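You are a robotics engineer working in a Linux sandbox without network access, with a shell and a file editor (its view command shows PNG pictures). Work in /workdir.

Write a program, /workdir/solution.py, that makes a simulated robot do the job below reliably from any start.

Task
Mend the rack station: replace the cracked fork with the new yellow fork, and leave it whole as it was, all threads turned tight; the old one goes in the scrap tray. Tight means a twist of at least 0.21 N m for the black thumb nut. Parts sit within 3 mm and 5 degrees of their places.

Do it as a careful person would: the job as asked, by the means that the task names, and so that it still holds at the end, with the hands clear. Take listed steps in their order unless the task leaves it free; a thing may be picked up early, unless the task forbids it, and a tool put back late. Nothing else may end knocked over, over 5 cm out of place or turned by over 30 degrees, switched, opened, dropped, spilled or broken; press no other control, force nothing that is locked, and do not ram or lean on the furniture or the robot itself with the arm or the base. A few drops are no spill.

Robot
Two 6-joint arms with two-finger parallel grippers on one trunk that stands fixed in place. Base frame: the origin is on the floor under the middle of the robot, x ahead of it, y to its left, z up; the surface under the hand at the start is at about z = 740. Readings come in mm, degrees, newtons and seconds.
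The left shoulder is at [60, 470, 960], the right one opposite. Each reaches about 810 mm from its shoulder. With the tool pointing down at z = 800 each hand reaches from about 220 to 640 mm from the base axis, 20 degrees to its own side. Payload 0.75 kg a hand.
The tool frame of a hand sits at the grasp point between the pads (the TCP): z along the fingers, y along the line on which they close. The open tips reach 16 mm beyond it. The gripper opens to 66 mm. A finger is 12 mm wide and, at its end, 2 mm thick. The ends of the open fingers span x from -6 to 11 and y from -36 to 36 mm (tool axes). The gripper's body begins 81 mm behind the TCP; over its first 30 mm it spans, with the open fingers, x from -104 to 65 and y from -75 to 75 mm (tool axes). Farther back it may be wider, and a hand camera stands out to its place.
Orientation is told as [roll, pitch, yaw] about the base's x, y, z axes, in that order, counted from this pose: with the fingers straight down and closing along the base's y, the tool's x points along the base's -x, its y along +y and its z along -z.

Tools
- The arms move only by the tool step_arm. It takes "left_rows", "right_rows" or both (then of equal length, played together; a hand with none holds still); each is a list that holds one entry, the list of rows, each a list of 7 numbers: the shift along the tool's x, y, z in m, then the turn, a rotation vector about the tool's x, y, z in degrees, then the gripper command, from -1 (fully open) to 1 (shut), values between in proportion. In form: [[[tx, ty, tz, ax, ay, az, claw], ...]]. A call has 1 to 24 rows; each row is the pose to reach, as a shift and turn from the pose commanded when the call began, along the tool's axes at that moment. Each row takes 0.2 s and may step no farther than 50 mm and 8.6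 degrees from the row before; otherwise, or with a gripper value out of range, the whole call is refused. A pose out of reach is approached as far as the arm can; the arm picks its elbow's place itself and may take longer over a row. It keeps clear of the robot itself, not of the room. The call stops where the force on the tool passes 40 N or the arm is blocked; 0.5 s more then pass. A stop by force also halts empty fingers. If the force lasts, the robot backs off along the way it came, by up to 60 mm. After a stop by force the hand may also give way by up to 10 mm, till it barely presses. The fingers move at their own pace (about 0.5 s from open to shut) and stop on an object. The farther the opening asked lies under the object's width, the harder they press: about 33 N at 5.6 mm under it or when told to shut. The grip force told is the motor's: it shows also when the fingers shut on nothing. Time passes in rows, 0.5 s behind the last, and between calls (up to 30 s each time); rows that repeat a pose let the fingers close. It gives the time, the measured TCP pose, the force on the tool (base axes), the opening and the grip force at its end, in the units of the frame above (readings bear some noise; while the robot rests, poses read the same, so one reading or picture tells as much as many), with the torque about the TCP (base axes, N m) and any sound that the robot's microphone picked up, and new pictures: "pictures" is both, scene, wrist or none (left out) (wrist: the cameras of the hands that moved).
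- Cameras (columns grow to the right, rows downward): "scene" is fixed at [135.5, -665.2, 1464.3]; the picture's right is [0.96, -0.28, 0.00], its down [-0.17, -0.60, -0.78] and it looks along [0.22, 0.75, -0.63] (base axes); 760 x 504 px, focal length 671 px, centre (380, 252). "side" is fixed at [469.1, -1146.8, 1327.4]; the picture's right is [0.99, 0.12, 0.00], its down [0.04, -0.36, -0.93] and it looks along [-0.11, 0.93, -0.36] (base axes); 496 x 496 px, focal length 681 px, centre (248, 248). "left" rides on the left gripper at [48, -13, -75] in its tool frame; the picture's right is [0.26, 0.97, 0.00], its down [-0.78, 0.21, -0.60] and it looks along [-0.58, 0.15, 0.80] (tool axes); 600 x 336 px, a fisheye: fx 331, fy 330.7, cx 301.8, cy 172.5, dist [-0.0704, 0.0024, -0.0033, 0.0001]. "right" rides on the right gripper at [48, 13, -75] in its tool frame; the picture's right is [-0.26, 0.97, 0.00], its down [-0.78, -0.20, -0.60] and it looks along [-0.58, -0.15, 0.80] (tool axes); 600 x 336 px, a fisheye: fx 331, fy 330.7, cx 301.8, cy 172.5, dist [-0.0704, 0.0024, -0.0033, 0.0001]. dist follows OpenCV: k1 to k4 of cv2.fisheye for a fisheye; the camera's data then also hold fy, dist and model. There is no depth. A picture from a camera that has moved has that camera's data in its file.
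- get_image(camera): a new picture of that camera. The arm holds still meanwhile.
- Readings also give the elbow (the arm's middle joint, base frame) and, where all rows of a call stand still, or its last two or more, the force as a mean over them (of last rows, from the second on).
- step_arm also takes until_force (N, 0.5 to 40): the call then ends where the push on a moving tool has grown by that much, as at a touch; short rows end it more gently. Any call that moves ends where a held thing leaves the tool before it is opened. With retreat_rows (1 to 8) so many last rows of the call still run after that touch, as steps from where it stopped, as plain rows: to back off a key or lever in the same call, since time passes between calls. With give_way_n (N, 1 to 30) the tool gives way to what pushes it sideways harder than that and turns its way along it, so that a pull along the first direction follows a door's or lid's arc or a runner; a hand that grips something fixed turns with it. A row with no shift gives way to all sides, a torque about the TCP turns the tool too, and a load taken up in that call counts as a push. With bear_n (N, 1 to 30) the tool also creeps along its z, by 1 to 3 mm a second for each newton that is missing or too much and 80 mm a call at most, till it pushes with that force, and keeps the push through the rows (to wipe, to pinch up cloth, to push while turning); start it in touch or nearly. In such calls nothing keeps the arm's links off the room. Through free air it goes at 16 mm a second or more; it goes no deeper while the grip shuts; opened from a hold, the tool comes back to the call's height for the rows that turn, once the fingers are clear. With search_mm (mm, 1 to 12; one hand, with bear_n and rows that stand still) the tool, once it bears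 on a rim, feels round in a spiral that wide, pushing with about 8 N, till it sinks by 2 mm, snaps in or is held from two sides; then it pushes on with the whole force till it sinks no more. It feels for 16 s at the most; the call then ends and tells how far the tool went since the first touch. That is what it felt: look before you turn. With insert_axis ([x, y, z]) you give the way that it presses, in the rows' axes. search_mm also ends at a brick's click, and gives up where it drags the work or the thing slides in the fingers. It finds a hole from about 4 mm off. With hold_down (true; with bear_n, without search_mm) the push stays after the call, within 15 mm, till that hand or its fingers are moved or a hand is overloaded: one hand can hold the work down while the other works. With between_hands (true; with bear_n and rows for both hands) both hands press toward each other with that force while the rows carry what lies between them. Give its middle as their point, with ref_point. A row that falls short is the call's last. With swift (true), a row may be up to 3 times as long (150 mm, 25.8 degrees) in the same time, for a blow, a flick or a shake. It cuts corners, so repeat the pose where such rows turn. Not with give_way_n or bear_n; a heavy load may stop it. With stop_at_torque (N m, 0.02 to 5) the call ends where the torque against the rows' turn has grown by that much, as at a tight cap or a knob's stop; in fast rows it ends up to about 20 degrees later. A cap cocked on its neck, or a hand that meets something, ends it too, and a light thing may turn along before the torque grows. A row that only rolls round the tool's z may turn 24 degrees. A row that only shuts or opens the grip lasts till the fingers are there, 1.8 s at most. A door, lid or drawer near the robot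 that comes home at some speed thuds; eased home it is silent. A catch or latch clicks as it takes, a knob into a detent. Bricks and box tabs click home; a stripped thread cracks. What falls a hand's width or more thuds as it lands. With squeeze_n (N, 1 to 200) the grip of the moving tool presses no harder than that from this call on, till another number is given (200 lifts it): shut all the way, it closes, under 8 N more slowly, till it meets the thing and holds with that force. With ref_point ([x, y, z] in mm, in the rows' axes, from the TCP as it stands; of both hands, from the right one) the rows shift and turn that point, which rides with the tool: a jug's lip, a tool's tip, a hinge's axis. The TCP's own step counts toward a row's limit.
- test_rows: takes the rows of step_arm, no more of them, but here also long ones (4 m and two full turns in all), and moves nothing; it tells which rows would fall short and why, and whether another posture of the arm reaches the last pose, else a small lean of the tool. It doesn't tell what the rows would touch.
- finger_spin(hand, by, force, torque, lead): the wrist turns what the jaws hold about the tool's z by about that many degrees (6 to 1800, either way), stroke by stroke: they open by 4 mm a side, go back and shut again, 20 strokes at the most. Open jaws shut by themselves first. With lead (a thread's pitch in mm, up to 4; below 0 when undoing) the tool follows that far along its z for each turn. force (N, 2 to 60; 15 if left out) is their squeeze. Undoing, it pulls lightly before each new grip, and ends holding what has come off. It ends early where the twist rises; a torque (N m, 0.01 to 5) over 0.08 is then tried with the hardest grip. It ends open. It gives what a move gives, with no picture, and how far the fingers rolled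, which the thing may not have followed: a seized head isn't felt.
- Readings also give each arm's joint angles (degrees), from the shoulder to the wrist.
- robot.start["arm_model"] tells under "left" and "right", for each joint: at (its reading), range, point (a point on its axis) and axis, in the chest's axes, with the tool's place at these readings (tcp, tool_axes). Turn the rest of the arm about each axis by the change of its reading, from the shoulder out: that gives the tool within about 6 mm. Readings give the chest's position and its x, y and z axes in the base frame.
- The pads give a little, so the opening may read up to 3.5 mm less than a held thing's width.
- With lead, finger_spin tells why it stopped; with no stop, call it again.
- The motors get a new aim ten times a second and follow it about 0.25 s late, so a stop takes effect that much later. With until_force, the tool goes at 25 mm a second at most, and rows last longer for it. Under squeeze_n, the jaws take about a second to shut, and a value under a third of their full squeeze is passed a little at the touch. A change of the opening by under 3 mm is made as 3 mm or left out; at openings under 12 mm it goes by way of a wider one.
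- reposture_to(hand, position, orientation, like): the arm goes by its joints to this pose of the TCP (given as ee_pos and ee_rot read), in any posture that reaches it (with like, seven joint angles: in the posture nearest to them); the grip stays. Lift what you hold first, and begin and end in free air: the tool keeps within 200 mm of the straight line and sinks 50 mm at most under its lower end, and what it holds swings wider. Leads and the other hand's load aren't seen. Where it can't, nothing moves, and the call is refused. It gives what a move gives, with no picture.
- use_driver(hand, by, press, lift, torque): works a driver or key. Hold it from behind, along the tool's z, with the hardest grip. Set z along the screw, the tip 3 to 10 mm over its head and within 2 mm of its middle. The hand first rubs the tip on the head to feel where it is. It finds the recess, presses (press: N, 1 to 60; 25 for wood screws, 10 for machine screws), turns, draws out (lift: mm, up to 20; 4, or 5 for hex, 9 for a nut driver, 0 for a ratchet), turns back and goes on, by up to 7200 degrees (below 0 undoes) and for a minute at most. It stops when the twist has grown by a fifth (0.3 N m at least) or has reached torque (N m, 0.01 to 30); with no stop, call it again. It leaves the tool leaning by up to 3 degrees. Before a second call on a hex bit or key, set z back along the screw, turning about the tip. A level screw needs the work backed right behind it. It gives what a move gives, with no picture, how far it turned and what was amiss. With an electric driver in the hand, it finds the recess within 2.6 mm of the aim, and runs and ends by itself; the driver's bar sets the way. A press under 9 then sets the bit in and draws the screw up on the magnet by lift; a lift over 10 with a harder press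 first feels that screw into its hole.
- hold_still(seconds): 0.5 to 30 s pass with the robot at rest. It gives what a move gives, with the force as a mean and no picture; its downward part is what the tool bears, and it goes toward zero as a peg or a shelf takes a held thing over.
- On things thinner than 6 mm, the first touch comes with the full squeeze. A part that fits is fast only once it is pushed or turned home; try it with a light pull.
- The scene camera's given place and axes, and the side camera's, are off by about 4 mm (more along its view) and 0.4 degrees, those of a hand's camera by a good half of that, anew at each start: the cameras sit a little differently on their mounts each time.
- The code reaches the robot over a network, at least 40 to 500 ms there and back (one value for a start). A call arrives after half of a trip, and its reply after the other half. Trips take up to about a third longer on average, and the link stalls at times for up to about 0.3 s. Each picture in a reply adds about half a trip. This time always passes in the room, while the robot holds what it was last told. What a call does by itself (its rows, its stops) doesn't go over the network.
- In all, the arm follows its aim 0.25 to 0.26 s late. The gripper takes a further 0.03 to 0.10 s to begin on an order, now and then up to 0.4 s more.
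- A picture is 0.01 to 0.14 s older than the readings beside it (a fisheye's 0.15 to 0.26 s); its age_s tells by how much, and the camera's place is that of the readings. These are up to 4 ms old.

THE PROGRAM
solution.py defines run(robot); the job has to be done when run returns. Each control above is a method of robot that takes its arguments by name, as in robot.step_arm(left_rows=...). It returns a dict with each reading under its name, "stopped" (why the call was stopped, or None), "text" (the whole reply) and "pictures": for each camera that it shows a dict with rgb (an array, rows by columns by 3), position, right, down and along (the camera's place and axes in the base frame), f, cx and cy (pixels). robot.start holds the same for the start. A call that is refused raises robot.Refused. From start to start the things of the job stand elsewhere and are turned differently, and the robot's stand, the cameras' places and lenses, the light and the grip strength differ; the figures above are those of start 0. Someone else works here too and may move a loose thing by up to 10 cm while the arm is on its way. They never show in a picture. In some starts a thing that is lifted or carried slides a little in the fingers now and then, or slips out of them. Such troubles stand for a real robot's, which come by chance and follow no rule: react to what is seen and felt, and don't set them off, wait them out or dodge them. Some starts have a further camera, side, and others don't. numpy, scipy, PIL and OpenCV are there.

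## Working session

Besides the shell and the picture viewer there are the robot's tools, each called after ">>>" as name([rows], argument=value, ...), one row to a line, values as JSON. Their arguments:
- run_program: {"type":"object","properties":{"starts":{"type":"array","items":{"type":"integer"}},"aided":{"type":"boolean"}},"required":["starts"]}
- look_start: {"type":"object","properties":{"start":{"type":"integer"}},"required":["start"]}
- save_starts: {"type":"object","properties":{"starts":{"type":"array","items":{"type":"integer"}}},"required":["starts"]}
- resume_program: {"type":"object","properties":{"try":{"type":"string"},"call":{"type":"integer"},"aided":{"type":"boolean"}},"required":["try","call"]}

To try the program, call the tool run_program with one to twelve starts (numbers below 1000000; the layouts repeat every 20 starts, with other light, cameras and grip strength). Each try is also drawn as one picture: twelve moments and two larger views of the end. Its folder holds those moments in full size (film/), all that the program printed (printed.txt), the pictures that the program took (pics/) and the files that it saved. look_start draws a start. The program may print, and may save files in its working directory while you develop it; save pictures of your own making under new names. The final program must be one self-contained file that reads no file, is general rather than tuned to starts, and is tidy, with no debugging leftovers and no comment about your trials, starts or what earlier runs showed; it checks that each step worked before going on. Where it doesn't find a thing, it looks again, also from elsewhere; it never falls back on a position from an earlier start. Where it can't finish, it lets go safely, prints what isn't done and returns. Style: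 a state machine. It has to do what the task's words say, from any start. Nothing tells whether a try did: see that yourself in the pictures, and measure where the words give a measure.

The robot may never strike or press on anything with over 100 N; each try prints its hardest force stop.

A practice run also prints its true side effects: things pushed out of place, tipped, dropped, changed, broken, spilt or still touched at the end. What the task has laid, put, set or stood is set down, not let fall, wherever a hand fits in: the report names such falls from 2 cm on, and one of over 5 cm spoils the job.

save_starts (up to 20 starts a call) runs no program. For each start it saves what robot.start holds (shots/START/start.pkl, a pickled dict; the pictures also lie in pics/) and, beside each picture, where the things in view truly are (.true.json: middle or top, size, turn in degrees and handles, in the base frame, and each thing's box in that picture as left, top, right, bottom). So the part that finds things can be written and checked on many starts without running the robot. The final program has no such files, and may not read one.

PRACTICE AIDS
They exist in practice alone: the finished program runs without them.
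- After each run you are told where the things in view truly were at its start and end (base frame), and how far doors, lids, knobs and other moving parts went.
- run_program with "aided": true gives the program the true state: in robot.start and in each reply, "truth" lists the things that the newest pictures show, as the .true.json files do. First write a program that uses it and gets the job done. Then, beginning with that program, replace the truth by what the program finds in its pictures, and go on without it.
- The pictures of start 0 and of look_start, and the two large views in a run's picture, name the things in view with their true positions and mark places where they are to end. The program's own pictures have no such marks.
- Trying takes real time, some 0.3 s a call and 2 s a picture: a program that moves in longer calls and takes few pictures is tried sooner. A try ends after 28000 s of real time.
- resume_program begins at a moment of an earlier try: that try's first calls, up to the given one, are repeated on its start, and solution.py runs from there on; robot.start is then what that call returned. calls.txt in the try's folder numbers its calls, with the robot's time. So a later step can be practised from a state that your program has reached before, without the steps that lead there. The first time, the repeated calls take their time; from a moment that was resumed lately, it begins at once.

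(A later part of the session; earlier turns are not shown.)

```bash
cd /workdir && cat /tmp/n9.py; cat dev/base.py; cat dev/sub.py
```

```text
import sys; src=open('/workdir/dev/mc.py').read(); exec(src[:src.index("if __name__")])
cv2.setNumThreads(1)
h=Kit().holder; print({h.width_in(g) for g in h.grips},{h.width_in(g) for g in h.pinches},{h.width_in(g) for g in h.drags})
def one(c):
    run,call=c
    J,_=job_at(run,call); k=J.kit; out=[]; t0=time.time(); J.ground[CELLS[...,0]<189]=855; k.holder.failures=1
    m=next_move(k,J.arms,J.station,J.ground); t=m.start@m.grip; b=carry(t,HAND_BODY); s='%s open %.0f %s lean %.0f body %s fing %.0f'%(m.part.name,m.opening,t[:3,3].round(),tilt_of(t),b[b[:,0].argmin()].round(),carry(t,finger_points(m.opening))[:,0].min())
    t1=time.time()-t0
    try: play(k,J.arms,J.station,J.ground,out=out); r='ok'
    except DeadEnd as e: r='DEAD '+str(e)
    return run,call,s,r,' '.join(out[:3]),'%.0fs'%t1
for r in Pool(2).imap(one,(('077_start44',43),('078_start44',147),('078_start44',245),('078_start44',269),('079_start44',55),('079_start49',62),('079_start48',63),('079_start41',48))): print(r)
exec(open('/workdir/dev/model0.py').read()); exec(open('/workdir/dev/p3_parts.py').read()); exec(open('/workdir/dev/p5_arm.py').read())
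def log(run):
    import glob
    return pickle.load(open(sorted(glob.glob('/workdir/runs/%s*/log.pkl'%run))[0],'rb'))
class Fake:
    def __init__(s,start): s.start=start
def replay(L,side):
    """yields index, arm (absorbed), commanded joints"""
    a=Arm(Fake(L[0][2]),side)
    for i,(n,k,r) in enumerate(L):
        if n=='step_arm' and side+'_rows' in k:
            row=np.array(k[side+'_rows'][0][-1]); a.aim=a.aim@pose(row[:3]*1000,turn(row[3:6])); a.absorb(r)
            yield i,a,a.chain.solve(a.aim,a.joints),r
SEATS=dict(fork=(OLD_FORK,pose((0,0,70))),bar=(BAR,pose((0,0,84))),left=(NUT,pose((0,48,96))),right=(NUT,pose((0,-48,96))),holder=(HOLDER,pose((-60,0,28))))
def sights(L,verbose=False):
    """replays the KF; yields index, arm, view, seats, station pose, fit, correction"""
    tr={t['name']:t for t in L[0][2]['truth']}; c=tr['clamp bar']['centre']; S=upright(c[0],c[1],740)
    want=dict(fork=('cracked fork',(-30,0,77)),bar=('clamp bar',(0,0,90)),left=('black thumb nut',(0,48,105)),right=('black thumb nut',(0,-48,105)),holder=('empty tool holder',(-60,0,91)))
    seats=dict(SEATS); F=Fake(L[0][2]); arms={h:Arm(F,h) for h in ('left','right')}
    for i,(n,k,r) in enumerate(L):
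        if 'left_ee_pos' in r:
            for a in arms.values(): a.absorb(r)
        if n=='get_image' and k['camera'] in arms:
            a=arms[k['camera']]; F.get_image=lambda camera:r
            for key,(name,p) in want.items():
                d=[np.linalg.norm(t['centre']-carry(S,p)) for t in r['truth'] if t['name']==name]
                if key in seats and d and min(d)>1.8 and (name!='black thumb nut' or min(d)<60 or len(d)==2): del seats[key]
            v=a.look(); t0=a.tool; at,f=a.sight(v,[(BASE,pose())]+list(seats.values()),S,least=.35)
            yield i,a,v,dict(seats),S,f,between(t0,a.tool)
exec(open('/workdir/dev/p6_room.py').read())
def truths(things):
    d={t['name']:t for t in things}; r={}
    c=d['clamp bar']['centre']; r['S']=upright(c[0],c[1],740)
    t=d['yellow fork']; r['F']=upright(*t['centre'][:2],740,t['yaw']+90)@pose((30,0,0))
    t=d['scrap tray']; r['T']=upright(*t['centre'][:2],740,t['yaw']+90)
    return r
exec(open('/workdir/dev/p65_kit.py').read()); exec(open('/workdir/dev/p7_plan.py').read()); exec(open('/workdir/dev/p75_find.py').read())
def calls(run,side,a,b,src=None):
    """commanded vs measured, for calls a..b"""
    L=log(run); st=pickle.load(open(sorted(__import__('glob').glob('/workdir/runs/%s*/snaps.pkl'%run))[0],'rb'))['start']; arm=Arm(Fake(st),side); n0=min(i for i,e in enumerate(L) if e is not None)
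    if n0: arm.aim=job_at(src or run,n0)[0].arms[side=='right'].aim
    for i,e in enumerate(L):
        if e is None: continue
        n,k,r=e
        if n=='step_arm' and side+'_rows' in k:
            row=np.array(k[side+'_rows'][0][-1]); arm.aim=arm.aim@pose(row[:3]*1000,turn(row[3:6])); arm.absorb(r); aim=arm.aim
            if r['stopped'] or 'out of reach' in r['text']: arm.aim=arm.read
            if a<=i<=b: yield i,arm,aim,k,r
def job_at(run,call):
    """the Job as at the last snapshot before call, with the arms' readings of that call"""
    import glob
    g=dict(globals()); 
    if 'Job' not in g:
        exec(open('/workdir/dev/p8_job.py').read(),globals())
        src=open('/workdir/dev/rec.py').read(); import io as _io; globals().update(_io=_io,_pk=pickle)
        exec(src[src.index('def _objects'):src.index('def _state')],globals())
    old=pickle.load(open(sorted(glob.glob('/workdir/runs/%s*/snaps.pkl'%run))[0],'rb')); k=max(c for c in old['snaps'] if c<=call)
    F=Fake(old['start']); J=Job(F); _restore(J,old['snaps'][k][1]); L=log(run)
    for i in range(k+1,call+1):
        if 'left_ee_pos' in L[i][2]:
            for a in J.arms: a.absorb(L[i][2])
    F.get_image=lambda camera:L[call][2]
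    return J,old['snaps'][k][0]
def tilt_of(a): return float(np.degrees(np.arccos(np.clip(abs(a[2, 2]), 0, 1))))
def sights_of(run,a,b):
    """Job at the snapshot a, and {call:(view,camera)} of the hand pictures up to b"""
    J,_=job_at(run,a); L=log(run); out={}; truth={}
    J.S0=truths(L[0][2]['truth'])['S'] if {'yellow fork','scrap tray'}<={t['name'] for t in L[0][2]['truth']} else upright(*[t for t in L[0][2]['truth'] if t['name']=='clamp bar'][0]['centre'][:2],740)
    for i in range(a+1,b+1):
        n,k,r=L[i]
        if 'left_ee_pos' in r:
            for arm in J.arms: arm.absorb(r)
        if n=='get_image' and k['camera'] in('left','right'):
            arm=J.arms[k['camera']=='right']; J.robot.get_image=lambda camera:r; out[i]=(J.look(arm),arm.camera); out[i][0].raw=r['pictures'][k['camera']]['rgb']; out[i][0].truth=r.get('truth')
    return J,out
def sub(f,a,b):
    f='/workdir/dev/'+f; s=open(f).read(); assert s.count(a)==1,(f,a,s.count(a)); open(f,'w').write(s.replace(a,b))
def cut(f,a,b,new):
    f='/workdir/dev/'+f; s=open(f).read(); assert s.count(a)==1,(f,a,s.count(a)); i=s.index(a); j=s.index(b,i) if b else len(s); open(f,'w').write(s[:i]+new+s[j:])
```

```bash
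cd /workdir && cat dev/p65_kit.py dev/p7_plan.py
```

```text
# --------------------------------------------------------------------------
# The loose parts
# --------------------------------------------------------------------------

Place = Enum("Place", "SEAT TABLE TRAY HAND ASTRAY LOST")


class Setback(Exception):
    """A step has not worked out."""


class DeadEnd(Setback):
    """A step has failed in a way that another try will hardly mend."""


@dataclass(eq=False)
class Part:
    """A loose thing: what is known of its kind, and where it is believed to be."""
    name: str
    shape: Shape
    period: int = 360           # the turn after which it looks the same; zero if it is round
    tint: tuple = None
    seat: np.ndarray = None     # its pose in the station's frame
    lead: float = 0.0           # the height over its seat at which it meets its pins or studs
    rest: float = 0.0           # the height over its seat at which it lies until it is screwed down
    width: float = 0.0
    opening: float = FULL_GAP
    grips: list = ()            # poses of the tool in its frame, the better ones first
    pinches: list = ()          # more of them, for when it has gone astray
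    drags: list = ()            # and those by which it may be dragged as it lies
    lies: tuple = (0,)          # the tips at which it may come to lie after a fall, the likelier ones first
    lays: tuple = (0,)          # the tips at which it may be laid down, each a step farther from upright
    sames: list = ()            # its own turns that cannot be told apart
    twins: list = ()            # its own turns that only a close look tells apart
    place: Place = Place.LOST
    at: np.ndarray = None
    tight: bool = True
    run_down: bool = True
    bears: bool = True
    failures: int = 0

    @property
    def cloud(self):
        return self.shape.points[::3]

    @property
    def group(self):
        return [(self.shape, pose())]

    @property
    def top(self):
        return self.shape.points[:, 2].max()

    @property
    def lift(self):
        """How far it must rise from its seat to come free."""
        return self.lead + 8

    def middle(self, at=None):
        return carry(self.at if at is None else at, self.shape.middle)

    def width_in(self, grip):
        if self.shape is HOLDER and (grip @ TIPS)[2, 3] < FLANGE_TOP + 5:
            return FLANGE_WIDTH
        return self.top if abs(grip[2, 1]) > 0.7 else self.width

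    def alike(self, at):
        """Of the poses that look the same as this one: the one most like its last, if possible top side up."""
        last = pose() if self.at is None else self.at
        poses = [at] + [at @ same for same in self.sames]
        return max(poses, key=lambda at: 3 * at[2, 2] + np.sum(at[:3, :3] * last[:3, :3]))


def flipped(height):
    """Upside down in the room between zero and this height."""
    return raised(tipped(180), height)


def fork_part(name, shape, tint):
    grips = [hand_at(-18, 0, 20, 0, 20), hand_at(-22, 0, 18.5, 180, -18), hand_at(-28, 0, 19, 0),
             hand_at(-30, 0, 19, 180), hand_at(-16, 0, 20, 0, 32), hand_at(-20, 0, 20, 180, 20),
             hand_at(-20, 0, 18.5, 0, -18)]
    grips += [pinch_at(x, 0, 5.3, yaw, lean) for x, lean, yaw in product((-24, -42), (10, -8), (0, 180))]
    pinches = [pinch_at(x, 0, 6.5, yaw, lean) for x, yaw, lean in product((-20, -45, 10), (0, 180), range(0, 360, 10))]
    return Part(name, shape, tint=tint, seat=pose((0, 0, BLOCK_TOP)), lead=PIN_TOP - BLOCK_TOP, width=55.0,
                grips=grips, pinches=pinches, lies=(0, 90, 180, 35, -35, 140, -140), lays=(0, 90, 180),
                twins=[flipped(12) @ rolled(180)])


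def bar_part():
    grips = [pinch_at(0, 5 * side, 6.3, -90 * side, lean) for lean, side in product((0, 14, 28, -12), (1, -1))]
    pinches = [inv(BAR.lying(tip)) @ pinch_at(0, y, 13 if tip else 6.3, yaw, lean)
               for tip, y, yaw, lean in product((0, 90, -90), (0, 20, -20, 38, -38), (90, -90), (0, 20, -20, 40))]
    return Part("the clamp bar", BAR, 180, seat=pose((0, 0, BAR_SEAT)), lead=STUD_TOP - BAR_SEAT, width=23.6,
                opening=40.0, grips=grips, pinches=pinches, lies=(0, 90), lays=(0, 50, -50),
                sames=[rolled(180), flipped(12), flipped(12) @ rolled(180)])


def nut_part(name, side):
    grips = [pinch_at(0, 0, 12, way * yaw, lean) for yaw, lean, way in product((50, 20, 80), (0, 24), (1, -1))]
    pinches = [pinch_at(0, 0, z, yaw, lean) for z, yaw, lean in product((12, 10), (0, 180), range(0, 360, 6))]
    return Part(name, NUT, 0, BLACK, seat=pose((0, side * STUD_Y, NUT_SEAT)), lead=STUD_TOP - NUT_SEAT, rest=8.0,
                width=28.6, opening=44.0, grips=grips, pinches=pinches, lies=(0, 90, 180, 42), lays=(0, 15, 95, 180),
                twins=[flipped(26.1)])


def holder_part():
    grips = [pinch_at(0, 0, 62.5, way * yaw, lean)
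             for yaw, lean, way in product((60, 30, 90, 0, 135), (0, 20), (1, -1))]
    pinches = [pinch_at(0, 0, 52, yaw, way * lean) @ pose((0, 0, 7))
               for yaw, lean, way in product(range(0, 360, 15), range(30, 79, 8), (1, -1))]
    drags = [pinch_at(0, 0, 68, yaw, way * lean) @ pose((0, 0, 6))
             for lean, yaw, way in product((90, 76, 104, 62, 118), range(0, 360, 15), (1, -1))]
    return Part("the tool holder", HOLDER, 180, seat=pose((SLOT_X, 0, HOLDER_SEAT)), width=29.5, grips=grips,
                pinches=pinches, drags=drags, lies=(0, 90, 105), sames=[rolled(180)],
                twins=[rolled(angle) for angle in range(15, 180, 15)])


class Kit:
    """All loose things of the job."""

    def __init__(self):
        self.tray = Part("the scrap tray", TRAY, 180, RED, sames=[rolled(180)])
        self.old_fork = fork_part("the cracked fork", OLD_FORK, OCHRE)
        self.new_fork = fork_part("the yellow fork", NEW_FORK, YELLOW)
        self.bar = bar_part()
        self.nuts = [nut_part("the right nut", -1), nut_part("the left nut", 1)]
        self.holder = holder_part()
        self.all = [self.old_fork, self.new_fork, self.bar, *self.nuts, self.holder, self.tray]

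    def those(self, *places):
        return [part for part in self.all if part.place in places]

    def things(self, *but):
        return [(part.shape, part.at) for part in self.those(Place.SEAT, Place.TABLE, Place.TRAY, Place.ASTRAY)
                if part not in but]

    def is_clamped(self, part):
        """Whether the part lies on its seat under a nut that is run down."""
        return (part.place is Place.SEAT and part.shape not in (NUT, HOLDER)
                and any(nut.place is Place.SEAT and nut.run_down for nut in self.nuts))

    def undone(self):
        """The parts that are not where they belong, each with its goal, in the order of the work."""
        goals = [(part, Place.SEAT) for part in (self.new_fork, self.bar, *self.nuts[::-1], self.holder)]
        return [(part, goal) for part, goal in [(self.old_fork, Place.TRAY), *goals] if part.place is not goal]

    def nut_to_turn(self):
        """Over the new fork and the bar: a nut that only lies on its stud, else the higher loose one if both are on."""
        if not self.new_fork.place is self.bar.place is Place.SEAT:
            return None
        loose = [nut for nut in self.nuts if nut.place is Place.SEAT and not nut.tight]
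        if not all(nut.place is Place.SEAT for nut in self.nuts):
            loose = [nut for nut in loose if not nut.run_down]
        return max(loose, key=lambda nut: nut.at[2, 3], default=None)

    def need(self):
        """The part that has to move next and its goal, or None. What covers an empty seat has to come off first."""
        covers = []
        if self.new_fork.place is not Place.SEAT:
            covers = [self.holder, *self.nuts, self.bar]
        elif self.bar.place is not Place.SEAT:
            covers = self.nuts
        needs = [(part, Place.TABLE) for part in covers if part.place is Place.SEAT] + self.undone()
        return needs[0] if needs else None


# --------------------------------------------------------------------------
# The choice of arm, grip and place for each move
# --------------------------------------------------------------------------

BETWEEN_ARMS = pose((320, 0, TABLE_Z))
EASY_REACH = 550.0
SPINNING_GRIP = hand_at(0, 0, 25, 0)
ALL_TURNS = sorted(range(-165, 181, 15), key=abs)
RIGHTS_ITSELF = np.cos(np.radians(55))
DRAGS = np.array([(x, y, 0, 0, 0, yaw)
                  for x, y, yaw in product(range(-80, 81, 20), range(-210, 211, 30), range(-140, 141, 20))], float)
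DRAG_STEPS = 10


@dataclass
class Move:
    """One part's way from its start to a target; grip is the tool's pose in the part's frame."""
    part: Part
    arm: Arm
    grip: np.ndarray
    opening: float
    start: np.ndarray
    goal: Place
    target: np.ndarray
    lie: np.ndarray = None      # for a part that has gone astray, the way it is to lie

    @property
    def width(self):
        return self.part.width_in(self.grip)


def headroom(tool, gap):
    """How well a hand stays off the table; a millimetre at its fingers counts as ten at its body."""
    body, tips = (np.min(points @ tool[2, :3]) + tool[2, 3] - TABLE_Z for points in (HAND_BODY, finger_points(gap)))
    return min(body, 10 * tips)


class Planner:
    """Finds a way for one part among all the others. Variants and repeated failures shuffle the choices."""

    def __init__(self, part, kit, arms, station, ground, variant=0):
        self.part, self.kit, self.arms, self.station, self.variant = part, kit, arms, station, variant
        self.ground, self.relief = ground, Relief(ground, [(BASE, station)] + kit.things(part))
        self.seat = station @ part.seat
        self.unease = min(max(part.failures - 1, 0), 3)
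        self.extra = 0

    def dice(self, count):
        seed = self.variant, self.kit.all.index(self.part), self.part.failures
        return np.random.default_rng(seed).normal(size=count)

    def ranked(self, choices, costs, shuffle):
        """The choices by rising cost, each cost off by chance by about shuffle."""
        return [choices[k] for k in np.argsort(costs + shuffle * self.dice(len(choices)), kind="stable")]

    def opening(self, grip):
        """How wide the fingers go around the part: barely so where there is little room."""
        part = self.part
        play = part.opening - part.width if self.extra >= 0 or part.place is Place.SEAT else 8
        return min(part.width_in(grip) + play, FULL_GAP)

    def can(self, arm, at, grip, lift=12.0):
        """Whether the arm can hold the part so at this pose, and lift it."""
        tool = at @ grip
        return (arm.chain.stretch(tool) < WRIST_REACH + 25 and self.relief.admits(tool, self.opening(grip), self.extra)
                and arm.reaches(tool, lift))

    def holds(self):
        """Each arm with each grip, the better ones first: an arm near its full stretch is unsteady."""
        def stretch(arm, grip):
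            return arm.chain.stretch(self.seat @ grip)

        if self.part.shape is NUT and self.part.place is Place.SEAT:
            arm = min(self.arms, key=lambda arm: stretch(arm, SPINNING_GRIP))
            facing = np.sign(self.seat[1, 3] - arm.chain.shoulder[1])
            tools = [self.seat @ rolled(facing * yaw) @ SPINNING_GRIP for yaw in (50, 20, 80)]
            return [(arm, inv(self.seat) @ arm.within_reach(tool, self.part.lift)) for tool in tools]
        holds = [(arm, grip) for grip in self.part.grips for arm in self.arms]
        stretches = np.array([stretch(*hold) for hold in holds])
        costs = np.arange(len(holds)) // 2 / 4 + np.maximum(stretches - EASY_REACH, 0) / 15 + stretches / 1000
        return self.ranked(holds, costs, self.unease)

    def starts(self, at, holds, seated=False):
        """The holds that can take the part at this pose, each with that pose as a round part is turned for it."""
        poses = [at] if self.part.period or seated else [at @ rolled(angle) for angle in ALL_TURNS]
        poses.sort(key=lambda at: round(abs(at[2, 1]), 1))
        for arm, grip in holds:
            for at in poses:
                if self.can(arm, at, grip, self.part.lift if seated else 12.0):
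                    yield arm, grip, at
                    break

    def targets(self, goal, lie):
        """The poses that the part may be put in, upright or else lying so, the better ones first."""
        part = self.part
        if goal is Place.SEAT:
            return [self.seat]
        if goal is Place.TRAY:
            spots, margin = carry(self.kit.tray.at, sheet(-36, 36, -16, 16, TRAY_FLOOR, 9)), 8
            spots = self.ranked(spots, np.linalg.norm(spots - self.kit.tray.at[:3, 3], axis=1), 10 * self.unease)
        else:
            spots, margin = self.free_spots(), 16 + self.extra
        lie = part.shape.lying(0) if lie is None else lie
        turns = ALL_TURNS[:1 if part.shape is HOLDER and part.place is Place.SEAT else None]
        turned = [rolled(heading_of(part.at) + angle) @ lie for angle in turns]
        clouds = [carry(at, part.cloud) for at in turned]
        return (pose(spot) @ at for spot in spots for at, cloud in zip(turned, clouds)
                if self.relief.room(cloud + spot, margin) > -0.5)

    def free_spots(self):
        """Bare spots: near the station for low parts; for the holder, off all work and edges and with a level way."""
        x, y = self.station[:2, 3]
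        spots = grid(x - 210, x + 31, y - 285, y + 271, 15)

        def away(at):
            return np.linalg.norm(spots - at[:3, 3], axis=1)

        if self.part.shape is HOLDER:
            work = [self.station, self.kit.tray.at, pose(self.kit.new_fork.middle())]
            costs = -np.min([away(at) for at in work], axis=0) - 0.5 * away(BETWEEN_ARMS)
            inland = depth_in(self.ground <= TABLE_Z)[tuple(cells(spots).T)]
            costs -= 2 * np.minimum(inland, 95) + 3 * np.minimum(away(self.station), 220)
            costs += self.relief.under(np.linspace(carry(self.seat, (-70, 0, 0)), spots, 14), 38).max(0)
        elif self.part.shape in (OLD_FORK, NEW_FORK):
            costs = away(BETWEEN_ARMS)
        else:
            costs = away(self.seat) + 2 * np.maximum(170 - away(BETWEEN_ARMS), 0)
        if self.part.place is Place.ASTRAY:
            costs += away(pose(self.part.middle()))
        needed = (self.kit.need() or [self.part])[0]
        if needed is not self.part and needed.place is not Place.SEAT:
            costs += 4 * np.maximum(170 - away(pose(needed.middle())), 0)
        return [spot for spot in self.ranked(spots, costs, 25 * (self.variant + self.unease))
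                if self.relief.room(spot[None], 44 if self.part.shape is HOLDER else 30) > -0.5]

    def ends(self, goal, holds, lie=None):
        """Each target with each of the holds that can bring the part there."""
        for target in self.targets(goal, lie) if holds else ():
            for hold in holds:
                if self.can(hold[0], target, hold[1], self.part.lift if goal is Place.SEAT else 12.0):
                    yield hold, target

    def fetch(self, goal):
        """The move that brings the part to the goal, or to a spot on the table from where another hold can."""
        part, holds, seated = self.part, self.holds(), self.part.place is Place.SEAT
        for relay, self.extra in ((False, 10), (False, 0), (True, 10), (True, 0), (False, -4), (True, -4)):
            starts = list(self.starts(self.seat if seated else part.at, holds, seated))
            later = [hold for hold in holds if relay and any(self.ends(goal, [hold]))]
            if relay and not later:
                continue
            for (arm, grip, at), target in self.ends(Place.TABLE if relay else goal, starts):
                if not relay or any(self.starts(target, later)):
                    return Move(part, arm, grip, self.opening(grip), at, Place.TABLE if relay else goal, target)
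        return None

    def tipping_holds(self, at, lie):
        """The holds that keep the hand off the table at this pose and lying so, the roomier ones first."""
        part = self.part
        lie, grips = raised(lie, TABLE_Z), part.grips + part.pinches
        poses = [at] if part.period else [at @ rolled(angle) for angle in ALL_TURNS]
        rooms = np.array([min(headroom(lie @ grip, gap), max(headroom(at @ grip, gap) for at in poses))
                          for grip, gap in ((grip, part.width_in(grip) + 10) for grip in grips)])
        choices = self.ranked(list(zip(grips, rooms)), -rooms, 5 * self.unease)
        return [(arm, grip) for grip, room in choices if room > 4 for arm in self.arms]

    def righting(self, stray):
        """The move that lays the part, astray at this pose, where the next can take it: upright, or nearer to that."""
        part = self.part
        lies = [part.shape.lying(tip) for tip in part.lays]
        aims = [(Place.TRAY, part.shape.lying(tip), lies[0]) for tip in (0, 180) if part.shape is OLD_FORK]
        aims += [(Place.TABLE, lie, nearer) for lie, nearer in zip(lies, [lies[0], *lies])]
        for goal, lie, nearer in aims:
            holds = self.tipping_holds(stray, lie)
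            if lie[2, 2] > RIGHTS_ITSELF:
                settling, later = inv(lie) @ lies[0], self.holds()
            else:
                settling, later = pose(), self.tipping_holds(raised(lie, TABLE_Z), nearer)[:12]
            for self.extra in (10, 0, -4):
                starts = list(islice(self.starts(stray, holds), 12))
                for (arm, grip, at), target in islice(self.ends(goal, starts, lie), 0, 2500, 5):
                    if goal is Place.TRAY or any(self.starts(target @ settling, later)):
                        return Move(part, arm, grip, self.opening(grip), at, goal, target, lie)
        return None

    def dragging(self):
        """The shortest drag over the table that leaves the stray part where a hand can right it."""
        part, middle, self.extra = self.part, pose(self.part.middle()), -4
        steep = sorted(part.drags, key=lambda grip: round((part.at @ grip)[2, 2], 1))
        starts = list(islice(self.starts(part.at, [(arm, grip) for grip in steep for arm in self.arms]), 10))
        later = self.tipping_holds(part.at, part.shape.lying(0))

        def has_room(at, margin):
            return self.relief.room(carry(at, part.cloud), margin) > -4

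        for step in self.ranked(DRAGS, np.linalg.norm(DRAGS, axis=1), 15 * self.unease) if starts else ():
            target, self.extra = nudge(middle, step) @ inv(middle) @ part.at, -4
            way = on_the_way(part.at, target, DRAG_STEPS)
            if has_room(target, 20) and all(has_room(at, 0) for at in way[1:]):
                holds = (hold for hold in starts if all(self.can(hold[0], at, hold[1]) for at in way[::-1]))
                if len(list(islice(self.starts(target, later), 3))) == 3:
                    for arm, grip, _ in islice(holds, 1):
                        move = Move(part, arm, grip, self.opening(grip), part.at, Place.ASTRAY, target)
                        if self.righting(target):
                            return move
        return None

    def put_away(self, move, grip):
        """The target for the part as it is held: the move's own, if that will do."""
        wished, self.extra = move.target, -4
        grip = inv(wished) @ raised(wished @ grip, 4)
        if self.relief.room(carry(wished, self.part.cloud), 6) > -0.5:
            for _, _, target in self.starts(wished, [(move.arm, grip)]):
                return target
        for self.extra in (10, 0, -4):
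            for _, target in self.ends(move.goal, [(move.arm, grip)], move.lie):
                return target
        raise DeadEnd(f"there is no room for {self.part.name}")


def rehearse(kit, arms, station, ground, variant, first=None):
    """Plays the rest of the job through in thought, after a first need if given: the moves, and whether they end it."""
    states = [(part.place, part.at) for part in kit.all]
    moves, need = [], first or kit.need()
    while need and len(moves) < 16:
        part, goal = need
        planner = Planner(part, kit, arms, station, ground, variant)
        move = None if part.place is Place.ASTRAY else planner.fetch(goal)
        if move is None and part.place is not Place.SEAT and part.at is states[kit.all.index(part)][1]:
            move = planner.righting(part.at)
        if move is None:
            break
        moves.append(move)
        part.place = move.goal
        part.at = move.target if move.lie is None else upright(*move.target[:2, 3], TABLE_Z, yaw_of(move.target))
        need = kit.need()
    for part, (place, at) in zip(kit.all, states):
        part.place, part.at = place, at
    return moves, need is None


def next_move(kit, arms, station, ground):
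    """The move that rights the topmost stray part; else the first of a way that ends the job, or gets farthest."""
    for part in sorted(kit.those(Place.ASTRAY), key=lambda part: -part.middle()[2]):
        planner = Planner(part, kit, arms, station, ground)
        move = planner.righting(part.at) or planner.dragging()
        if move:
            return move
    nut = kit.nut_to_turn()
    first = (nut, Place.SEAT) if nut else None
    parked = [part for part in kit.those(Place.TABLE)[::-1] if part is not kit.tray]
    ways = [(variant, first) for variant in range(6)]
    ways += [(variant, (part, Place.TABLE)) for variant in (0, 1, 3) for part in parked]
    best = []
    for variant, opening in ways:
        moves, whole = rehearse(kit, arms, station, ground, variant, opening)
        if whole:
            return moves[0]
        if opening == first and len(moves) > len(best):
            best = moves
    if not best:
        raise DeadEnd(f"no hand can move {(first or kit.need())[0].name}")
    return best[0]
```

```bash
cd /workdir && sed -n 1,370p dev/p8_job.py
```

```text
# --------------------------------------------------------------------------
# The job
# --------------------------------------------------------------------------

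State = Enum("State", "SURVEY CHOOSE SEARCH APPROACH UNSCREW GRASP DRAG SET_DOWN LOWER_ON RUN_DOWN TIGHTEN SLIDE_IN "
                      "INSPECT RECOVER RETIRE DONE")

PITCH = 1.25
STROKE_END = 160.0
GROOVE_PLAY = 2.0
GROOVE_FEELS = np.array([(0, 0), (-2, 0), (2, 0), (0, 1.5), (0, -1.5), (-3.5, 0), (3.5, 0)], float)
FIRST_GAP = 1.2
TOUCH_TWIST = 0.14
WRIST_FRICTION = 0.07
TIGHT_TWISTS = (0.35, 0.35, 0.35, 0.35, 0.32, 0.29, 0.26)
LAST_TIGHTENINGS = 3
MAX_SETBACKS = 25
DEAD_END_SETBACKS = 9
HELD_FAST = spread(0.3, 0.3, 0.3, 0.3, 0.5, 0.3)
HELD_LOOSELY = spread(3.5, 0.6, 3.5, 1, 6, 1)
WIDE_LOOK = dict(distance=260, lean=0)
NEAR_LOOK = dict(distance=180, lean=28)


def flat_doubt(shift, yaw):
    return spread(shift, shift, 0.05, 0.05, 0.05, yaw)


class Job:
    """The state machine. Each state's method does its step, checks it, and names the next state."""

    def __init__(self, robot):
        self.robot = robot
        self.arms = [Arm(robot, "left"), Arm(robot, "right")]
        self.kit = Kit()
        self.station = None
        self.ground = UNSEEN_GROUND
        self.move = None
        self.held = None
        self.setbacks = 0
        self.tightenings_due = 0

    def run(self, state=State.SURVEY):
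        while state is not State.DONE:
            try:
                state = getattr(self, state.name.lower())()
            except (Setback, self.robot.Refused, ValueError) as trouble:
                print(f"{state.name.lower()}: {trouble}")
                self.setbacks += DEAD_END_SETBACKS if isinstance(trouble, DeadEnd) else 1
                state = State.DONE if state is State.RETIRE else State.RECOVER

    # Seeing.

    def things(self, *but):
        return [] if self.station is None else [(BASE, self.station)] + self.kit.things(*but)

    def relief(self):
        """The heights to keep above. A lost part may stand anywhere on the table, or where it last was."""
        lost = [part for part in self.kit.those(Place.LOST) if part.at is not None]
        floor = TABLE_Z + max((part.top + 8 for part in lost), default=0)
        things = self.things() + [(part.shape, part.at) for part in lost]
        return Relief(np.maximum(self.ground, np.float32(floor)), things)

    def load_of(self, arm):
        """The part in this hand, if any."""
        if self.move and self.move.arm is arm and self.move.part.place is Place.HAND:
            return self.move.part
        return None

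    def look(self, arm):
        """Takes a hand's picture, checks how its load sits, and takes its bearings on the station."""
        view = arm.look()
        load = self.load_of(arm)
        if load:
            self.watch_load(arm, view, load)
            view.blockers.append((load.shape, inv(arm.mount) @ self.held))
        if self.station is not None:
            firm = [part for part in self.kit.those(Place.SEAT) if part.tight]
            group = [(BASE, pose())] + [(part.shape, inv(self.station) @ part.at) for part in firm]
            arm.sight(view, group, self.station, others=self.kit.things(*firm), least=0.4)
        return view

    def watch_load(self, arm, view, load):
        """Follows a part that slides in the fingers. The holder may also roll between them, and a stray part swing."""
        pivot = inv(self.held) @ TIPS
        group, guess = [(load.shape, inv(pivot))], inv(arm.mount) @ TIPS
        roll = np.r_[0, 0, 0, pivot[2, :3]] * (2.0 if load.shape is HOLDER else 0.0)
        others = seen_from(arm.camera, self.things())

        def fit_near(at, doubt):
            return locate(view, group, at, turned_doubt(doubt + np.outer(roll, roll), at), others)

        fit = fit_near(guess, HELD_FAST)
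        for swing in (0,) if self.move.lie is None else (0, -18, 18):
            other = fit_near(guess @ tipped(swing), HELD_LOOSELY)
            if other.score > fit.score + (0.12 if swing else 0.06):
                fit = other
        if fit.score > 0.42:
            self.held = arm.mount @ fit.at @ inv(pivot)

    def confirm(self, arm, view, part, shift=6.0, least=0.5):
        """Measures anew where a part is that no hand holds. Tells whether it is there, as far as the view shows."""
        doubt = flat_doubt(shift, 0.05 if not part.period else 3.0 if part.shape is HOLDER else shift)
        if part.place is Place.ASTRAY:
            doubt = spread(*[shift / 2] * 6)
        centring = pose(part.shape.middle)
        at, fit = arm.sight(view, [(part.shape, inv(centring))], part.at @ centring, doubt, self.things(part), least)
        if at is not None:
            part.at = at @ inv(centring)
        return at is not None or fit.count < 12

    def is_missing(self, part, sights, least=0.5):
        """Whether a part ought to show well in one of the sights, and shows in none."""
        fits = [locate(view, part.group, inv(camera) @ part.at, turned_doubt(PLACE_DOUBT, inv(camera)),
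                       seen_from(camera, self.things(part))) for view, camera in sights]
        return max((fit.score for fit in fits if fit.count >= 25), default=1) < least

    def review(self, sights):
        """Gives up for lost the parts that are missing in these sights, and in close ones of their own."""
        for part in self.kit.those(Place.SEAT, Place.TABLE, Place.TRAY, Place.ASTRAY):
            if not self.kit.is_clamped(part) and self.is_missing(part, sights):
                if self.is_missing(part, chain(sights, self.close_sights(part.middle(), 3, **NEAR_LOOK))):
                    part.place = Place.LOST

    @staticmethod
    def lose(part, what):
        part.place = Place.LOST
        raise Setback(f"{part.name} {what}")

    def far_sights(self):
        """Pictures of the whole table from ever more places, each with its camera's pose."""
        view = View(self.robot.get_image(camera="scene")["pictures"]["scene"])
        yield view, view.told
        for shift in ((0, 0, 0), (70, -110, -30), (40, 60, -50)):
            for arm in self.arms:
                self.park(arm, shift)
                yield self.look(arm), arm.camera
                self.park(arm)

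    def close_sights(self, spot, count, distance, lean):
        """Pictures of a spot from the sides that show most of it, as near to that distance and lean as may be."""
        relief, around = self.relief(), spot + np.r_[ring(18, 0, count=8), ring(9, 6, count=4)]
        arms = sorted(self.arms, key=lambda arm: abs(arm.chain.shoulder[1] - spot[1]))
        stands = []
        for yaw in (45, -45, 100, -100, 0, 145, -145):
            for less, away, arm in product((0, lean), distance + np.arange(0, 121, 20), arms):
                tool = hand_at(*spot, yaw, lean - less) @ pose(-carry(arm.mount, (0, -0.15 * away, away)))
                if relief.admits(raised(tool, -15), FULL_GAP, 10) and arm.reaches(tool, 0):
                    camera = tool @ arm.mount
                    shown = unhidden(carry(inv(camera), around), seen_from(camera, self.things())).mean()
                    stands.append((away / 400 + less / 100 - shown, arm, tool))
                    break
        for _, arm, tool in sorted(stands, key=lambda stand: stand[0])[:count]:
            self.park(self.other(arm))
            self.travel(arm, tool)
            yield self.look(arm), arm.camera

    def sweep(self, spot):
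        """Sights of the table: around this spot, then of all of it from afar, then piece by piece."""
        spot = np.r_[spot[:2], TABLE_Z + 20]
        yield from self.close_sights(spot, 2, **WIDE_LOOK)
        for arm in self.arms:
            self.park(arm)
        yield from islice(self.far_sights(), 3)
        pieces = carry(self.station, sheet(-160, 50, -260, 220, 20, 170))
        for piece in sorted(pieces, key=lambda piece: np.linalg.norm(piece - spot)):
            yield from self.close_sights(piece, 1, **WIDE_LOOK)

    def pick_out(self, view, camera, group, spots, yaws, others=(), tint=None):
        """The best fit of the group, upright anywhere on the spots: its pose and its score."""
        back = inv(camera)
        doubt = turned_doubt(spread(5, 5, 1.5, 0.7, 0.7, 5), back)
        fits = [locate(view, group, back @ at, doubt, seen_from(camera, others), tries=1)
                for at in scan(view, camera, group, spots, yaws, others, tint)]
        best = max((fit for fit in fits if fit.count > 20), key=lambda fit: fit.score, default=None)
        if best is None:
            return None, 0.0
        at = camera @ best.at
        return upright(*at[:2, 3], TABLE_Z, yaw_of(at)), best.score

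    def find(self, part, sights):
        """Looks for a part that stands on the table until a picture shows it well."""
        x, y = self.station[:2, 3]
        spots = grid(max(x - 280, STAND_FRONT), x + 80, y - 360, y + 340, 4)
        yaws = np.arange(0, part.period, 6 if part.shape is TRAY else 10)
        best, best_score = None, 0.52
        for view, camera in sights:
            at, score = self.pick_out(view, camera, part.group, spots, yaws, self.things(part), part.tint)
            if score > best_score:
                best, best_score = at, score
            if best_score > 0.68:
                break
        if best is None:
            raise DeadEnd(f"{part.name} is nowhere to be seen")
        part.place, part.at = Place.TABLE, part.alike(best)

    def find_leaflet(self, sights):
        """The leaflet behind the station, if it shows: its foot as the best sight has it, its ends as they all do."""
        x, y = self.station[:2, 3]
        group, spots = [(LEAFLET, pose())], grid(x + 110, x + 260, y - 120, y + 121, 6)

        def support(at):
            fits = [refine(view, group, inv(camera) @ at, inv(camera) @ at, turned_doubt(ROUGH, inv(camera)),
                           seen_from(camera, self.things())) for view, camera in sights]
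            return sum(fit.count * (fit.score - 0.4) for fit in fits)

        finds = [self.pick_out(view, camera, group, spots, range(-9, 10, 3), self.things()) for view, camera in sights]
        foot, score = max(finds, key=lambda find: find[1])
        return max((foot @ pose((0, side, 0)) for side in range(-160, 161, 8)), key=support) if score > 0.52 else None

    # Moving.

    def other(self, arm):
        return self.arms[arm is self.arms[0]]

    def go(self, arm, target, **options):
        reply = arm.go(target, **options)
        load = self.load_of(arm)
        if load and abs(arm.gap - self.move.width) > 3.5:
            load.at = arm.tool @ self.held
            self.lose(load, "has left the hand")
        if reply["stopped"]:
            raise Setback(f"the {arm.side} arm was stopped")

    def travel(self, arm, target):
        """Goes to the target over everything in the way.

        A load is carried slowly and low. The tall holder goes step by step, for it would topple if it slid down in the
        fingers and were dragged on.
        """
        load, target = self.load_of(arm), arm.within_reach(target)
        line = [arm.tool, *arm.course(arm.tool, target, 12.0)[:-4], target]
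        heights = np.array([tool[2, 3] for tool in line])
        levels = np.full(len(line), heights.min()) if load else heights
        relief = self.relief()
        points = np.r_[HAND_BODY, finger_points(arm.gap), carry(self.held, load.cloud) if load else np.zeros((0, 3))]
        for _ in range(2):
            tools = [arm.within_reach(raised(tool, rise)) for tool, rise in zip(line, levels - heights)]
            needed = [tool[2, 3] + 14 - relief.room(carry(tool, points), 16) for tool in tools]
            levels = np.maximum(levels, 4 * np.ceil(maximum_filter1d(needed, 3) / 4))
        levels = np.minimum(np.maximum.accumulate(levels), np.maximum.accumulate(levels[::-1])[::-1])
        bends = np.flatnonzero(np.r_[True, np.abs(np.diff(levels, 2)) > 0.5, True])
        if load is self.kit.holder:
            bends = range(len(line))
        for stop in [raised(line[k], levels[k] - heights[k]) for k in bends] + [target]:
            if np.abs(between(arm.tool, arm.within_reach(stop))).max() > 4:
                self.go(arm, stop, pace=12.0 if load else 30.0)

    def park(self, arm, shift=(0, 0, 0)):
        """Takes a hand up and out to its own side, from where its camera overlooks the table."""
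        side = 1 if arm.side == "left" else -1
        x, y, z = np.array([230, 330, 1030]) + shift
        middle = (450, 0) if self.station is None else self.station[:2, 3] - (60, 0)
        self.travel(arm, hand_at(x, side * y, z, np.degrees(np.arctan2(middle[1] - side * y, middle[0] - x))))

    def draw(self, shift, steps=1):
        """Draws the held part straight out by this shift, and on while the soft arm lags far behind."""
        part, arm = self.move.part, self.move.arm
        begin, length = arm.tool, np.linalg.norm(shift)
        for share in chain(np.arange(1, steps + 1) / steps, 1 + np.array([4, 8, 12]) / length):
            self.go(arm, pose(share * shift) @ begin, pace=4.0, free=False)
            if between(begin, arm.tool)[:3] @ unit(shift) > length - 7:
                return
        self.go(arm, begin, pace=4.0, free=False)
        self.lose(part, "does not come free")

    def way_out_of_fork(self):
        """If the hand holds the holder between a fork's prongs: the shift that takes it out."""
        part = self.move.part
        x, y, z = (inv(self.station @ part.seat) @ self.move.arm.tool @ self.held)[:3, 3]
        if part.shape is HOLDER and -50 < x < 10 and abs(y) < 12 and abs(z) < 10:
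            return self.station[:3, :3] @ (-70 - x, 0, 1.5)
        return None

    def holding(self, height):
        """The tool's pose that has the held part this far above its target."""
        return raised(self.move.target, height) @ inv(self.held)

    def off_target(self):
        """The step from its target to where the held part is."""
        return between(self.move.target, self.move.arm.tool @ self.held)

    def press_down(self, rest=0.0, wiggle=0.0):
        """Lowers the held part until the hand lags behind because it stands. Gives its height there."""
        for height in rest - np.array([2.5, 5, 7.5, 10, 13]):
            self.go(self.move.arm, self.holding(height), pace=1.2, free=False, wiggle=wiggle)
            stands = self.off_target()[2]
            if stands - height > 3 and (stands < rest + 2.5 or stands - height > 10):
                break
        return stands

    def let_go(self, place):
        """Opens the hand and draws it up clear of the part. Gives a picture from there."""
        move, part = self.move, self.move.part
        at = move.arm.tool @ self.held
        floor = move.target[2, 3] + (part.rest if place is Place.SEAT else 0)
        part.at = at if place is Place.LOST else upright(*at[:2, 3], floor, yaw_of(at))
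        part.place = place
        self.withdraw()
        return self.look(move.arm)

    def withdraw(self):
        arm = self.move.arm
        arm.fingers_to(self.move.opening)
        self.go(arm, drawn_up(arm.tool, self.clear_height() + 10), pace=15.0, free=False)

    def clear_height(self):
        """How far over its grip the fingertips are clear of the part's top."""
        part = self.move.part
        return carry(part.at, part.cloud)[:, 2].max() + 26 - (part.at @ self.move.grip)[2, 3]

    # States.

    def survey(self):
        kit = self.kit
        for arm in self.arms:
            self.park(arm)
        seated = [kit.old_fork, kit.bar, *kit.nuts, kit.holder]
        group = [(BASE, pose())] + [(part.shape, part.seat) for part in seated]
        opening = View(self.robot.start["pictures"]["scene"])
        for view, camera in chain([(opening, opening.told)], self.far_sights()):
            at, score = self.pick_out(view, camera, group, grid(280, 640, -300, 300, 5), range(-30, 31, 10))
            if score > 0.52:
                self.station = at
                break
        else:
            raise DeadEnd("the station is nowhere to be seen")
        for part in seated:
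            part.place, part.at = Place.SEAT, self.station @ part.seat
        sights = self.far_sights()
        first = list(islice(sights, 3))
        for part in (kit.tray, kit.new_fork):
            self.find(part, chain(first, sights))
        leaflet = self.find_leaflet([(opening, opening.told), *first])
        self.ground = ground_heights(first, self.things(), self.station, leaflet)
        return State.CHOOSE

    def choose(self):
        kit, self.move = self.kit, None
        if self.setbacks > MAX_SETBACKS:
            return State.RETIRE
        if self.ground is UNSEEN_GROUND:
            return State.SURVEY
        if kit.those(Place.LOST):
            return State.SEARCH
        if not kit.nut_to_turn() and not kit.need():
            return State.INSPECT
        self.move = next_move(kit, self.arms, self.station, self.ground)
        if self.move.part.place is not Place.SEAT:
            self.move.part.at = self.move.start
        return State.APPROACH

    def search(self):
        """Finds a lost part again, wherever and however it lies, unless the first looks show that more is amiss."""
        lost = self.kit.those(Place.LOST)
        for arm in self.arms:
            self.park(arm)
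        if self.kit.tray in lost:
            self.find(self.kit.tray, self.far_sights())
            return State.CHOOSE
        part = min(lost, key=lambda part: part.failures)
        last, sweep = part.at, self.sweep(part.middle())
        first = list(islice(sweep, 2))
        self.review(first)
        if self.kit.those(Place.LOST) != lost:
            return State.CHOOSE
        finder = Finder(part, self.kit, self.station)
        sights, tried, best, best_score = [], [], None, 0.47
        for sight in chain(first, sweep):
            sights.append(sight)
```

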